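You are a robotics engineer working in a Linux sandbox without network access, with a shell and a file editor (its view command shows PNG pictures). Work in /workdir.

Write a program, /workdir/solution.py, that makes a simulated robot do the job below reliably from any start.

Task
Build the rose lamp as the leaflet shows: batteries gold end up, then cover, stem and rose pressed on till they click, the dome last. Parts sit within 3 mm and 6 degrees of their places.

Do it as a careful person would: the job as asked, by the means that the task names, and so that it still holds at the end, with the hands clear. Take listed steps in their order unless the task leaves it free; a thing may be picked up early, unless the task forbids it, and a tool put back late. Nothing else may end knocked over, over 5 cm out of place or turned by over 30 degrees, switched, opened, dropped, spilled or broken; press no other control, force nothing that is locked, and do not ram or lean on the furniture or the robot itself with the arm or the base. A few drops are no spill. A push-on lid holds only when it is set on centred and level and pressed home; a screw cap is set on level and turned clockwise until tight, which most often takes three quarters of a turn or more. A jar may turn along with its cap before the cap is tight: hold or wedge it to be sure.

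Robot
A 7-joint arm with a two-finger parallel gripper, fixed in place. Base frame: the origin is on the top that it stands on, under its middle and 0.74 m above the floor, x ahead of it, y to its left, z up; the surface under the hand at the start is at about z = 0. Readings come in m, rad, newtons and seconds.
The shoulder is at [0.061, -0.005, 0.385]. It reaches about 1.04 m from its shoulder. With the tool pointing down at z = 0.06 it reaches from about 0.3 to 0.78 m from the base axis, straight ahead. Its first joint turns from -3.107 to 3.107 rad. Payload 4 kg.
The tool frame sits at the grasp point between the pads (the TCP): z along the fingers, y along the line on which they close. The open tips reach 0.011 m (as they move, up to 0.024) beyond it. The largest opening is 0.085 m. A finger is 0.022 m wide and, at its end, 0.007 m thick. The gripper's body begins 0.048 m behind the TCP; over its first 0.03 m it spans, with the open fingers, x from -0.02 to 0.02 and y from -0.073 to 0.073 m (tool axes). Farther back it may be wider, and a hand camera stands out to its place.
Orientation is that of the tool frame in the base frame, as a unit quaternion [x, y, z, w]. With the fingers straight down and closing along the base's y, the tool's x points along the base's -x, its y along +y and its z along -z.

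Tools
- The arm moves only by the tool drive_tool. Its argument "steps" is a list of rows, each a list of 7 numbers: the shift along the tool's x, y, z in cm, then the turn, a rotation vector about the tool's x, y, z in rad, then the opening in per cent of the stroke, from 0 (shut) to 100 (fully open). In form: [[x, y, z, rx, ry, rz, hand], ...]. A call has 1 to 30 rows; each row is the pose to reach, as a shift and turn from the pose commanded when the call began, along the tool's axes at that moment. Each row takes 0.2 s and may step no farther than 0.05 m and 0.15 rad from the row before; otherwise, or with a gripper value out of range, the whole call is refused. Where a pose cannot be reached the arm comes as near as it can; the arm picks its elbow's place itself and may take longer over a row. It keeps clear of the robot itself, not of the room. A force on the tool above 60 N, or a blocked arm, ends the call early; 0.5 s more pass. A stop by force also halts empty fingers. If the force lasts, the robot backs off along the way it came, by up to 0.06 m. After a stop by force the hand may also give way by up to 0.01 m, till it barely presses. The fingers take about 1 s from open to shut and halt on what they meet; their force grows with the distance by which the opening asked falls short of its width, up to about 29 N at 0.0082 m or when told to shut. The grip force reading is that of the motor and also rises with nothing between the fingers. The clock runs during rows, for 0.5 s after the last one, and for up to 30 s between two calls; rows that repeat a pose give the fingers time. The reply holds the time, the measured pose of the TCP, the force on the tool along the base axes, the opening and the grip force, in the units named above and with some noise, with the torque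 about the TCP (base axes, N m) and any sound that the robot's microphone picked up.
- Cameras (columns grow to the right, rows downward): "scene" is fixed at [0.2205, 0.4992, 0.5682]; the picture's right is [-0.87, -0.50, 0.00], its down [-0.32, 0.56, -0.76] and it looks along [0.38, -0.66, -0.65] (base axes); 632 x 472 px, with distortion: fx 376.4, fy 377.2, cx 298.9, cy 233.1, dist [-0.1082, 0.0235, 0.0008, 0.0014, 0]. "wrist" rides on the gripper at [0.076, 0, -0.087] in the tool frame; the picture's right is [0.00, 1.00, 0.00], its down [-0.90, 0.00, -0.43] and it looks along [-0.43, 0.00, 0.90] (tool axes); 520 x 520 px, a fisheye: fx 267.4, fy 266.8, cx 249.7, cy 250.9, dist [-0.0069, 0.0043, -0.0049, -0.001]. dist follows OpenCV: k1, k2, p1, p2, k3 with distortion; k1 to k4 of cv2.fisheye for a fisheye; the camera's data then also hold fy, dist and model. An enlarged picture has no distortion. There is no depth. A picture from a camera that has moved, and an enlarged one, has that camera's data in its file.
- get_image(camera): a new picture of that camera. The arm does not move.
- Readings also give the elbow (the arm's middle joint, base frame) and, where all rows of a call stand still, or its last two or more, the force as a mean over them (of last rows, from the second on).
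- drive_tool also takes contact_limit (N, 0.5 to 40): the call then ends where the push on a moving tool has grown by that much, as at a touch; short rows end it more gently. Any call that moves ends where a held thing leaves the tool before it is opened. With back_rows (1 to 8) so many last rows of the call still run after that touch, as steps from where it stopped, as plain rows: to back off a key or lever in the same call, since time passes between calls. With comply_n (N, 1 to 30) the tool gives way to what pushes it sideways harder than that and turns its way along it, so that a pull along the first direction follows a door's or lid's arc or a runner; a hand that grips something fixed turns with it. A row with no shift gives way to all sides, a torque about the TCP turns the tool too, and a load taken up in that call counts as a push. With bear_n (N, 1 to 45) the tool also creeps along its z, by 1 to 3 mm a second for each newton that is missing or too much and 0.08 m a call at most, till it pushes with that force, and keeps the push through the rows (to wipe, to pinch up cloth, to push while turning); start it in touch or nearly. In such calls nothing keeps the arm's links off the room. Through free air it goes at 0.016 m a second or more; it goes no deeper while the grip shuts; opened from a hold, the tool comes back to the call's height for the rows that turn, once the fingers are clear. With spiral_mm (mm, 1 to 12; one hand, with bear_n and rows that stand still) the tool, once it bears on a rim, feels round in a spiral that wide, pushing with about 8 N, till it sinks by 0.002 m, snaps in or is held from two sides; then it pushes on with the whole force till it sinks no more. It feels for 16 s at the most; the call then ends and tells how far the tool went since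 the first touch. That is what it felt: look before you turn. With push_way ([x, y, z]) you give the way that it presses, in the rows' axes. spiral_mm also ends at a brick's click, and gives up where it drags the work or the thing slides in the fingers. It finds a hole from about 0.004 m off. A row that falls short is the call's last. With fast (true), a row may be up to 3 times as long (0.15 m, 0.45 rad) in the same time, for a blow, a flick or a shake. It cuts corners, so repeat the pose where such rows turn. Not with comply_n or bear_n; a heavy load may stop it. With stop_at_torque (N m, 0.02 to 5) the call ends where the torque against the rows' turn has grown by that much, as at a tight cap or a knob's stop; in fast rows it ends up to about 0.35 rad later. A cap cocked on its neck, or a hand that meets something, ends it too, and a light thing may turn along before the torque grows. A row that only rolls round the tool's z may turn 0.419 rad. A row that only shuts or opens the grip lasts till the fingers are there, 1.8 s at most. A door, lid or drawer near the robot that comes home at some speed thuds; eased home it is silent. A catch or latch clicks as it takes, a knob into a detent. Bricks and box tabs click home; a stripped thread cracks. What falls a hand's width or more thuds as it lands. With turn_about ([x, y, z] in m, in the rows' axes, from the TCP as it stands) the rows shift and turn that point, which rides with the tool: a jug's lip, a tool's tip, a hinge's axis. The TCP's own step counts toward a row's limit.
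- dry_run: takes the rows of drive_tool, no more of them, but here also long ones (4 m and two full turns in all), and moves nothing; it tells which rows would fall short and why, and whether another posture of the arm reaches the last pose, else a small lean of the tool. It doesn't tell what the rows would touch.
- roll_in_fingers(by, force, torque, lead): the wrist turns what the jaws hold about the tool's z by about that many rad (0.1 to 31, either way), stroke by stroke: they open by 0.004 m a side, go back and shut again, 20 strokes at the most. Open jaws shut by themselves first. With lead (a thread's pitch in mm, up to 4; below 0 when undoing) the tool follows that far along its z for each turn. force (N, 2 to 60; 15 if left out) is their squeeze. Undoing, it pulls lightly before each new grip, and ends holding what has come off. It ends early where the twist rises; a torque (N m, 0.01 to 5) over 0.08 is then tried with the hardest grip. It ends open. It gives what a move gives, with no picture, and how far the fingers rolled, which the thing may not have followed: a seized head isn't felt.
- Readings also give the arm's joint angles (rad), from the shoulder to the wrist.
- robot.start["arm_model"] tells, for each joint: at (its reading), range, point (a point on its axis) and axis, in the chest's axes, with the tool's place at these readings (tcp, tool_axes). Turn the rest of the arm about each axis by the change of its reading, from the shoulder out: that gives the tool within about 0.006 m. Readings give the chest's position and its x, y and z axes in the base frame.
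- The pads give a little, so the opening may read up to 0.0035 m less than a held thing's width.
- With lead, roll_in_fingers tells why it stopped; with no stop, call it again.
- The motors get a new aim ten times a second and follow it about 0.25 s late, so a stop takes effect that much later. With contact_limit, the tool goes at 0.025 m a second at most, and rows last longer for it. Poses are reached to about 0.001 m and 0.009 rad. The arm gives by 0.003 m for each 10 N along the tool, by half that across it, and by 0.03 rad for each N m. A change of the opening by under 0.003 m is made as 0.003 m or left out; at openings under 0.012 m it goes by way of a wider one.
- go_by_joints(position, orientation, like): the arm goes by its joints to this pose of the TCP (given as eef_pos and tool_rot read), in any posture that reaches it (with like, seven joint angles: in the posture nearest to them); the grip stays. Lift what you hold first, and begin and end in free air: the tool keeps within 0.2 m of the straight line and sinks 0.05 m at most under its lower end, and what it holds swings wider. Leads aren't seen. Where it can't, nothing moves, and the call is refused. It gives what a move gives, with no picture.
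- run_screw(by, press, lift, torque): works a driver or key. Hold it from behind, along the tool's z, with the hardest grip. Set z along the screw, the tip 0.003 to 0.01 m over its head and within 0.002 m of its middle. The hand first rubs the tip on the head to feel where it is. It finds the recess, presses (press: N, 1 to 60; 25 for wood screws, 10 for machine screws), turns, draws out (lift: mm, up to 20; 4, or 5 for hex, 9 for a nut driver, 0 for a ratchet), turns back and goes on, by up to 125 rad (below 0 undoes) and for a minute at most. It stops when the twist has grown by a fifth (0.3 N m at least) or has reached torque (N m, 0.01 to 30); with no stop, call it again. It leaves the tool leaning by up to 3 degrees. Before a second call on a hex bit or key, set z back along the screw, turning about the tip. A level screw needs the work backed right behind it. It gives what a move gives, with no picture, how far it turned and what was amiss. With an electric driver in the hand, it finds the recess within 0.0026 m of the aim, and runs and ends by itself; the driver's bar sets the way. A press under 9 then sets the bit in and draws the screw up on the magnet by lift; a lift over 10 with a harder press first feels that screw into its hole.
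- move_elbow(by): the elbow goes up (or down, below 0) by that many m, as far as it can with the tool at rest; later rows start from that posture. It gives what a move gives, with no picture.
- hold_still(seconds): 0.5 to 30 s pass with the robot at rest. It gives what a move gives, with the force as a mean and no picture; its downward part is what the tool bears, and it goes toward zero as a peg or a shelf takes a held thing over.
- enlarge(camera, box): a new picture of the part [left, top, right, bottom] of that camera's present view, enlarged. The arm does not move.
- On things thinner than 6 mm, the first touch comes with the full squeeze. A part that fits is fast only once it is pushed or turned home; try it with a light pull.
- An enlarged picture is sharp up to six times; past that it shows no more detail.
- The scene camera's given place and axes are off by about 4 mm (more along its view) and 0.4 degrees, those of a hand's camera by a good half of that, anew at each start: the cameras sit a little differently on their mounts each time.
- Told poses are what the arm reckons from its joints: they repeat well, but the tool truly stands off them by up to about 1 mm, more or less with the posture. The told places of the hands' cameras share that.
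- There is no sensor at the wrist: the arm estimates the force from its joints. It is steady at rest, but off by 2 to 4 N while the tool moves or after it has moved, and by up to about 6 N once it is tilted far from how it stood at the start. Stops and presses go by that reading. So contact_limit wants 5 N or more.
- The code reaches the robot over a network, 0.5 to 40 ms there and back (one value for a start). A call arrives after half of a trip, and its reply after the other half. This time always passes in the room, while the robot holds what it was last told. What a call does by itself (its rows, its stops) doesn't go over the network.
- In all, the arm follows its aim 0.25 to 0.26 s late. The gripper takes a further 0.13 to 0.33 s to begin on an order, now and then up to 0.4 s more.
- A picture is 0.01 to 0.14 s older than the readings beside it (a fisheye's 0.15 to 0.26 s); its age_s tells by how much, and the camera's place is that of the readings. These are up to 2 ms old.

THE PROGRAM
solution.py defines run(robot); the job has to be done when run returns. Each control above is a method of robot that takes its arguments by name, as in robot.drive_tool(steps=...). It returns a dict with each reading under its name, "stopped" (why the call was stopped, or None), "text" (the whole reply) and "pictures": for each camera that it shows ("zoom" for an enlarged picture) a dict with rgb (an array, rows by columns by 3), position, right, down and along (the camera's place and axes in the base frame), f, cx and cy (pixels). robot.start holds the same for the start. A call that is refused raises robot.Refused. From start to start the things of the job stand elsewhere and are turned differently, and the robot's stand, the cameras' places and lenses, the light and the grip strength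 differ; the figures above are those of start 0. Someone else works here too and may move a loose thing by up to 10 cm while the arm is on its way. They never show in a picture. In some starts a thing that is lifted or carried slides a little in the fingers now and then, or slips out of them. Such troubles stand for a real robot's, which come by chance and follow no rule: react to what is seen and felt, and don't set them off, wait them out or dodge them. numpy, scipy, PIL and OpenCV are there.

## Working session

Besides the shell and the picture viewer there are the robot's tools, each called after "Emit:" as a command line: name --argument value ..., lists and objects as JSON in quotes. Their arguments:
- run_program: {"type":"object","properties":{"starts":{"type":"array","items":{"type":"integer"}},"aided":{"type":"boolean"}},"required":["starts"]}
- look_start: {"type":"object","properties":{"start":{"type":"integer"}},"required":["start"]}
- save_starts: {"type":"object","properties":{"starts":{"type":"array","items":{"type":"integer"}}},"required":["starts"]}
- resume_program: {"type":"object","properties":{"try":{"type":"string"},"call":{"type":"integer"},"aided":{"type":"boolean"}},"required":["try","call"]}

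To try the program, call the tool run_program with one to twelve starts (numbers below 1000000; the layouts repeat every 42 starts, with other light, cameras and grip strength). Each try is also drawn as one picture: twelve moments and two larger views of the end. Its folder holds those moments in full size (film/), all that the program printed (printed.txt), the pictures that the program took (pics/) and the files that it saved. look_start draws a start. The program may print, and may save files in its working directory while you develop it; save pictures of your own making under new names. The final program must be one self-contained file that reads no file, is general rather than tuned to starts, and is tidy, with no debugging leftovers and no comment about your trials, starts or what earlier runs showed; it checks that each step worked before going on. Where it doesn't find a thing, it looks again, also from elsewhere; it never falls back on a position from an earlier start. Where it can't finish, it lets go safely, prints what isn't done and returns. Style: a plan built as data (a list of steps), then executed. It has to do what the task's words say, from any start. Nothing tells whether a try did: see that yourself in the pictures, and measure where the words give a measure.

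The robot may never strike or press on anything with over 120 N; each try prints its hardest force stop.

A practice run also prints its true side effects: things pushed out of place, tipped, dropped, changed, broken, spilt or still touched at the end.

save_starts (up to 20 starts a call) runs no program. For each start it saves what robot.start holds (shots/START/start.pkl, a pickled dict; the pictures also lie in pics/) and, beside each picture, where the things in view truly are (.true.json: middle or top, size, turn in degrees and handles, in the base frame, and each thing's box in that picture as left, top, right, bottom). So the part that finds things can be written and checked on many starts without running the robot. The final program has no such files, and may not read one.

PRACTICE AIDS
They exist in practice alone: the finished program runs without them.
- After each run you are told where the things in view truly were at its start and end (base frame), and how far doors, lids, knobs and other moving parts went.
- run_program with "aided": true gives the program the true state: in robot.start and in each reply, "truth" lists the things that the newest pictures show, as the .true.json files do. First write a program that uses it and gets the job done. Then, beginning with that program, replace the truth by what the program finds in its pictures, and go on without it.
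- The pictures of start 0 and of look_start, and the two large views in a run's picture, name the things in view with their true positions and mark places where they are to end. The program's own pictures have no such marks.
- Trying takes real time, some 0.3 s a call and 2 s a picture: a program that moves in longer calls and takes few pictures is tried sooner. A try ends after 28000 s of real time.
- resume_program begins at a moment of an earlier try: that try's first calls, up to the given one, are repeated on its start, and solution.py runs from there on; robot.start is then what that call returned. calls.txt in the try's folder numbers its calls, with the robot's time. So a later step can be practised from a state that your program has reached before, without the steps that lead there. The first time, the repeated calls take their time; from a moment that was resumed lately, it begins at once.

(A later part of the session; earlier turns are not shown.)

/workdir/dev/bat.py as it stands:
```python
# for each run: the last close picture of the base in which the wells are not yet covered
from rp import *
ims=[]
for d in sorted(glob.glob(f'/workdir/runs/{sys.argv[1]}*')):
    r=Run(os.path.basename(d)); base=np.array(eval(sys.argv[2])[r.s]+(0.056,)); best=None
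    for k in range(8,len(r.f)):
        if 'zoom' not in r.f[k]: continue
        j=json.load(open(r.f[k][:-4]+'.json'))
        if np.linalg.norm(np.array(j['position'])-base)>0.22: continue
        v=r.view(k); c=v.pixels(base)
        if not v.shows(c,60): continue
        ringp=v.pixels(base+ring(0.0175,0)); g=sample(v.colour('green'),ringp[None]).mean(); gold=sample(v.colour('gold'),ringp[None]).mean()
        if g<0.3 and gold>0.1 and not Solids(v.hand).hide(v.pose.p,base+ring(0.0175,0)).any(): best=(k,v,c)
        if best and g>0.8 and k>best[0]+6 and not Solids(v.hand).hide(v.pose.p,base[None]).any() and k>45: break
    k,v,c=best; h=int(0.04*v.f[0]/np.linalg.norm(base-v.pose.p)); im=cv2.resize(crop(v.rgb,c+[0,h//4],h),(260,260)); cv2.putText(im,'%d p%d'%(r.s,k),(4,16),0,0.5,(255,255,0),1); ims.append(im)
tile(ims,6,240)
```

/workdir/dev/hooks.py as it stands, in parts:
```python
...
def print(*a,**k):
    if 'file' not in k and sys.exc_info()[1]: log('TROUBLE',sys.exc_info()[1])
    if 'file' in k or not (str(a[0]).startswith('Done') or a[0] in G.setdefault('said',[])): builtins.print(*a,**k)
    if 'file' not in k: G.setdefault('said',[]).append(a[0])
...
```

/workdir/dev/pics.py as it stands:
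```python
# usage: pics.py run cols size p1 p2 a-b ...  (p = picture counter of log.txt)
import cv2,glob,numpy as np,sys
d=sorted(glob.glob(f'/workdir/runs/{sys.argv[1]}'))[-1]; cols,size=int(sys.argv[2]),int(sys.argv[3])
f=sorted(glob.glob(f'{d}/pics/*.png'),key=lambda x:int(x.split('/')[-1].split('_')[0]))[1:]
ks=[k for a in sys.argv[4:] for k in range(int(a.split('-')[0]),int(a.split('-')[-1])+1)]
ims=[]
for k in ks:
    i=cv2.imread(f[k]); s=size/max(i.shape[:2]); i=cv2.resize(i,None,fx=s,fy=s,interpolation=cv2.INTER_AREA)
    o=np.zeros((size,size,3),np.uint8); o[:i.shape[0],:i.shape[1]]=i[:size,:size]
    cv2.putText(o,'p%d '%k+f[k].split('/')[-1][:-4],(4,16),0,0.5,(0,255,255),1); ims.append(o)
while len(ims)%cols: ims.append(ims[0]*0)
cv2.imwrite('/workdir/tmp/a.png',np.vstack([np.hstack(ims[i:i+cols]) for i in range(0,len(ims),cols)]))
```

```bash
cd /workdir/dev && python3 bat.py 067 "{373:(.39,.217),1003:(.39,.217),378:(.442,-.002),379:(.342,.184),380:(.489,.075),381:(.464,.154),382:(.348,-.142),383:(.342,-.125),384:(.383,.169),385:(.216,.286),386:(.335,.173),387:(.485,.123)}" && cp ../tmp/a.png ../tmp/bat067.png; ls ../runs/067_start382 ../runs/067_start382/pics | head -20; n=$(ls ../runs/067_start382/pics/*.png | wc -l); echo $n; python3 pics.py 067_start382 6 260 $((n-25))-$((n-2)); cmp ../solution.py ../tmp/final_065.py && echo same
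```

```text
../runs/067_start382:
calls.txt
film
film.png
pics
printed.txt
solution.py

../runs/067_start382/pics:
000_scene.json
000_scene.png
000_wrist.json
000_wrist.png
010_wrist.json
010_wrist.png
014_wrist.json
014_wrist.png
017_wrist.json
017_wrist.png
021_wrist.json
143
same
```

View /workdir/tmp/bat067.png

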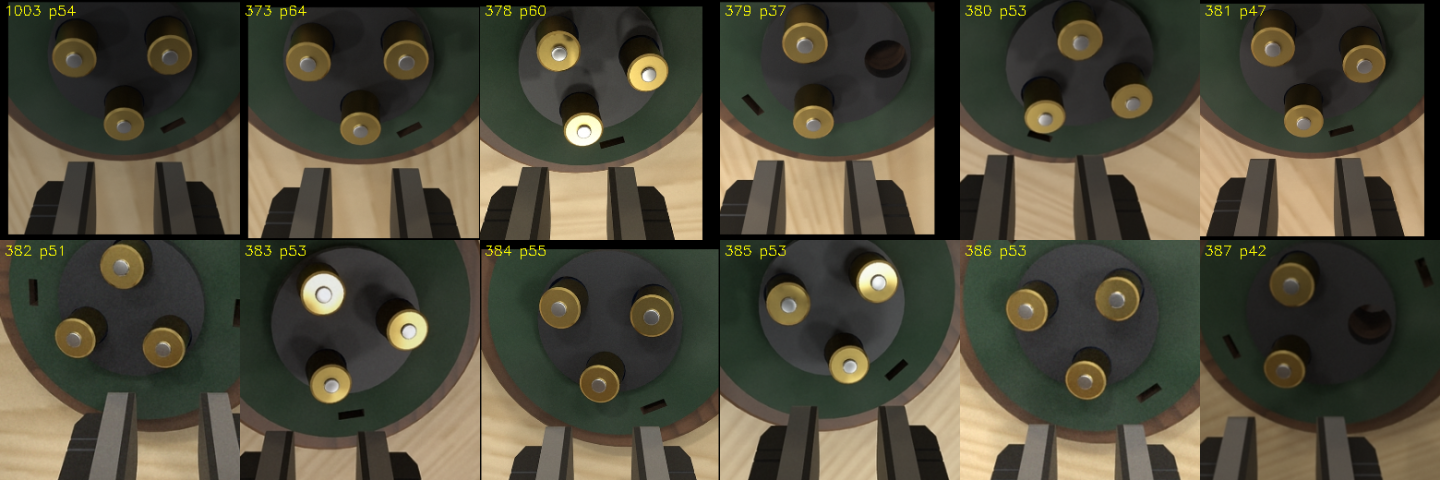

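View /workdir/tmp/a.png

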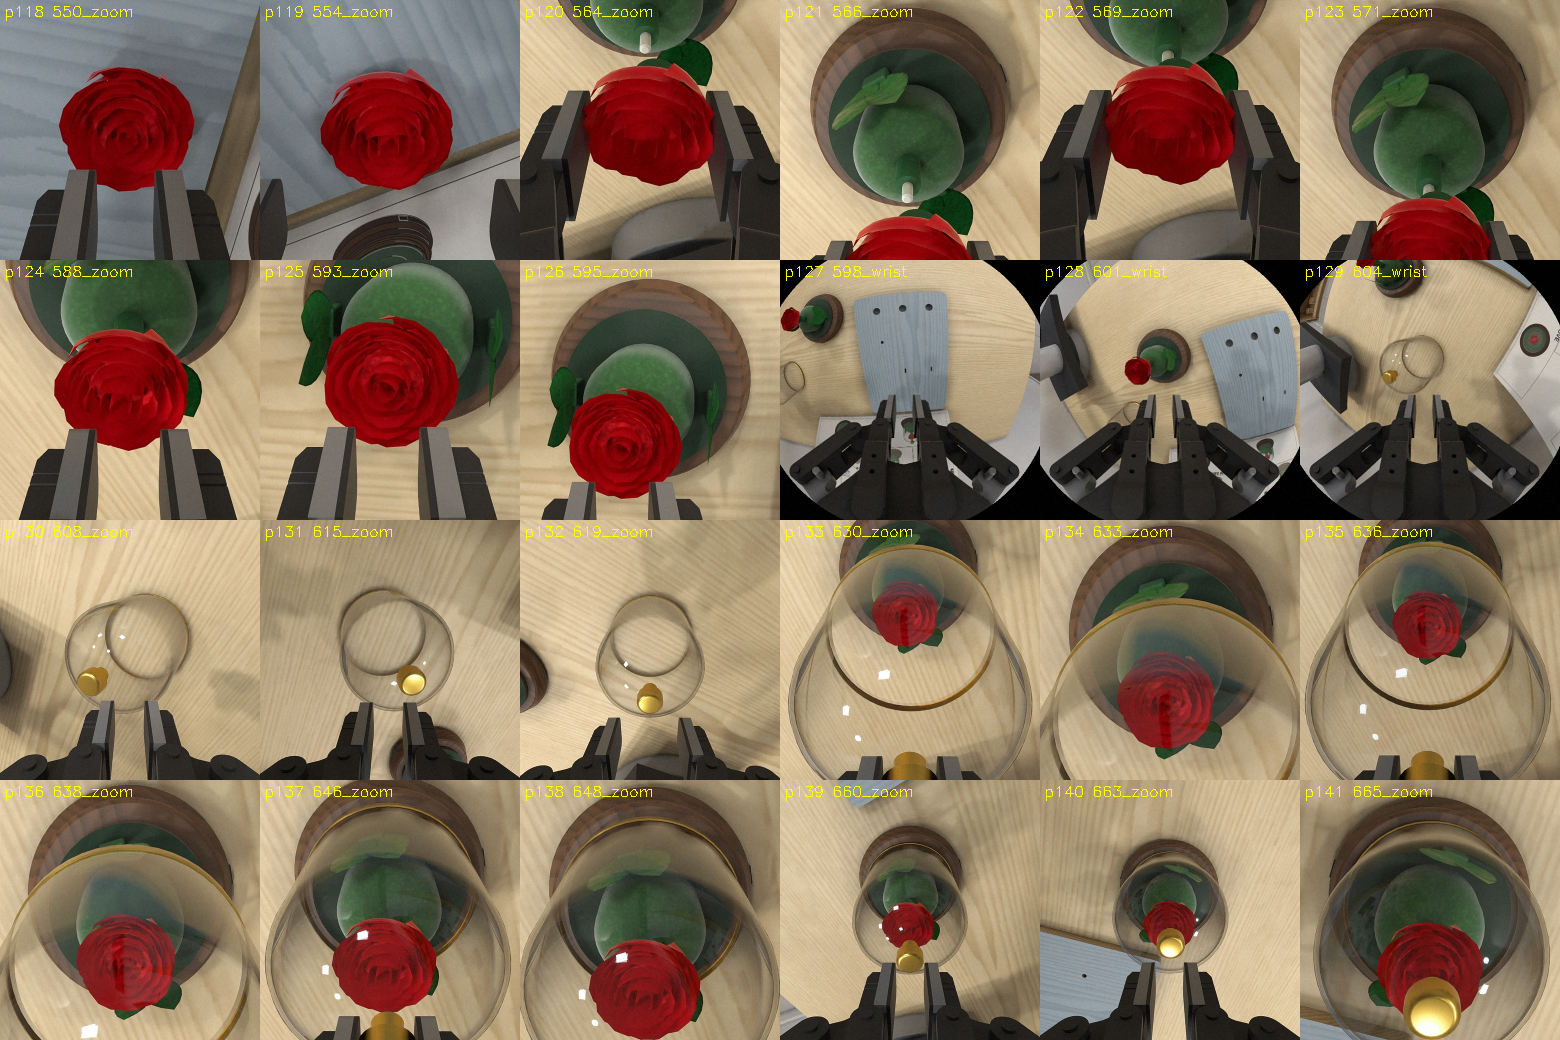

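```bash
cd /workdir/dev && python3 pics.py 067_start379 8 195 42-49 && cp ../tmp/a.png ../tmp/p1.png && python3 pics.py 067_start387 8 195 49-64 && python3 -c "
import cv2,numpy as np
cv2.imwrite('/workdir/tmp/a.png',np.vstack([cv2.imread('/workdir/tmp/p1.png'),cv2.imread('/workdir/tmp/a.png')]))"; cd ..; cat > solution.py <<'E'
def run(robot):
    for camera in ("scene", "wrist"):
        for t in robot.get_image(camera=camera)["truth"]:
            print(camera, t["name"], t["centre"], "tilt", t["tilt"])
E
```

```text
(no output)
```

Emit:
resume_program --try "067_start382" --call 614 --aided true

```text
start 382: the program ran to its end; ended at 1018 s after 2 calls; force stops 0; side effects: none; picture: runs/068_start382/film.png
truly, at the start (base frame, m): lamp base middle [0.348, -0.142, 0.02], turned -5.0 degrees; battery middle [0.593, -0.013, 0.025], turned 165.0 degrees; battery middle [0.644, -0.039, 0.025], turned -40.0 degrees; battery middle [0.707, -0.136, 0.025], turned -10.0 degrees; leaf pick middle [0.605, -0.3, 0.042], turned -180.0 degrees; leaf pick middle [0.545, -0.3, 0.042], turned 180.0 degrees; lamp dome middle [0.182, -0.286, 0.072], turned -164.0 degrees; battery cover middle [0.5, -0.37, 0.037], turned 180.0 degrees; light stem middle [0.675, -0.237, 0.006], turned 94.0 degrees; lamp rose middle [0.589, -0.375, 0.038], turned 135.0 degrees; rose lamp leaflet middle [0.45, -0.533, 0.133], turned -179.0 degrees
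truly, at the end (base frame, m): lamp base middle [0.348, -0.142, 0.02], turned -5.0 degrees; leaf pick middle [0.386, -0.146, 0.058], turned -4.0 degrees; leaf pick middle [0.31, -0.139, 0.058], turned 175.0 degrees; lamp dome middle [0.347, -0.141, 0.099], turned -122.0 degrees; battery cover middle [0.348, -0.142, 0.053], turned -144.0 degrees; lamp rose middle [0.35, -0.142, 0.114], turned 41.0 degrees; lamp parts board middle [0.545, -0.27, 0.009], turned -180.0 degrees; rose lamp leaflet middle [0.45, -0.533, 0.133], turned -179.0 degrees
scene lamp base [0.348, -0.142, 0.02] tilt 0
scene battery [0.363, -0.152, 0.031] tilt 0
scene leaf pick [0.386, -0.146, 0.058] tilt 0
scene leaf pick [0.31, -0.139, 0.058] tilt 0
scene lamp dome [0.347, -0.141, 0.099] tilt 0
scene battery cover [0.348, -0.142, 0.053] tilt 0
scene light stem [0.349, -0.142, 0.082] tilt 2
scene lamp rose [0.35, -0.142, 0.114] tilt 3
scene lamp parts board [0.545, -0.27, 0.009] tilt 0
scene rose lamp leaflet [0.45, -0.533, 0.133] tilt 0
wrist lamp base [0.348, -0.142, 0.02] tilt 0
wrist leaf pick [0.386, -0.146, 0.058] tilt 0
wrist leaf pick [0.31, -0.139, 0.058] tilt 0
wrist lamp dome [0.347, -0.141, 0.099] tilt 0
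wrist battery cover [0.348, -0.142, 0.053] tilt 0
wrist lamp rose [0.35, -0.142, 0.114] tilt 3
wrist lamp parts board [0.545, -0.27, 0.009] tilt 0
wrist rose lamp leaflet [0.45, -0.533, 0.133] tilt 0
```

```bash
cd /workdir && cp tmp/final_065.py solution.py && cmp solution.py runs/067_start387/solution.py && echo restored
```

```text
restored
```

View /workdir/tmp/a.png

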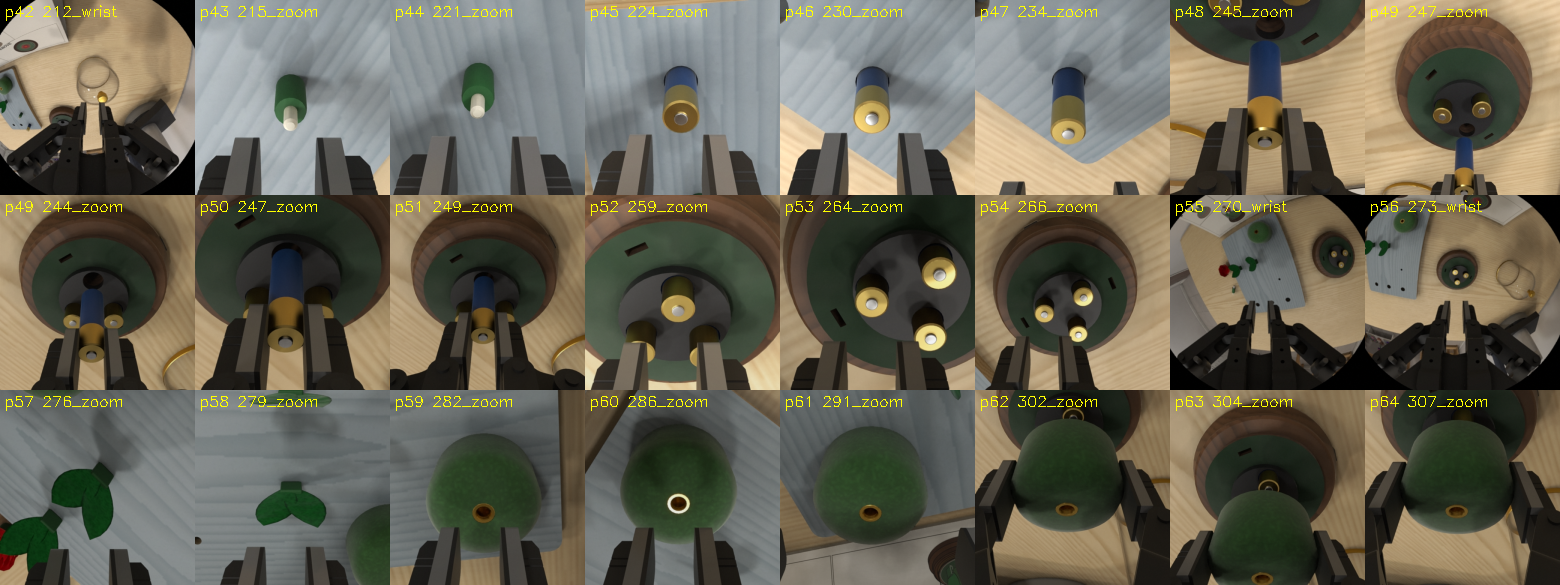

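```bash
cd /workdir && cmp solution.py runs/067_start387/solution.py && echo "solution.py is the version tried"; grep -n -i "truth\|pickle\|open(\|debug\|trial\|earlier run\|TODO" solution.py; grep -n "print(" solution.py
```

```text
solution.py is the version tried
2151:                print("%s: %s" % (step.title, trouble))
2171:            print("Done:", to_do.pop(0).title)
2173:        print("Stopped: %s. Not done: %s." % (trouble, "; ".join(step.title for step in to_do)))
2179:        print("The hand could not get clear: %s." % trouble)
```

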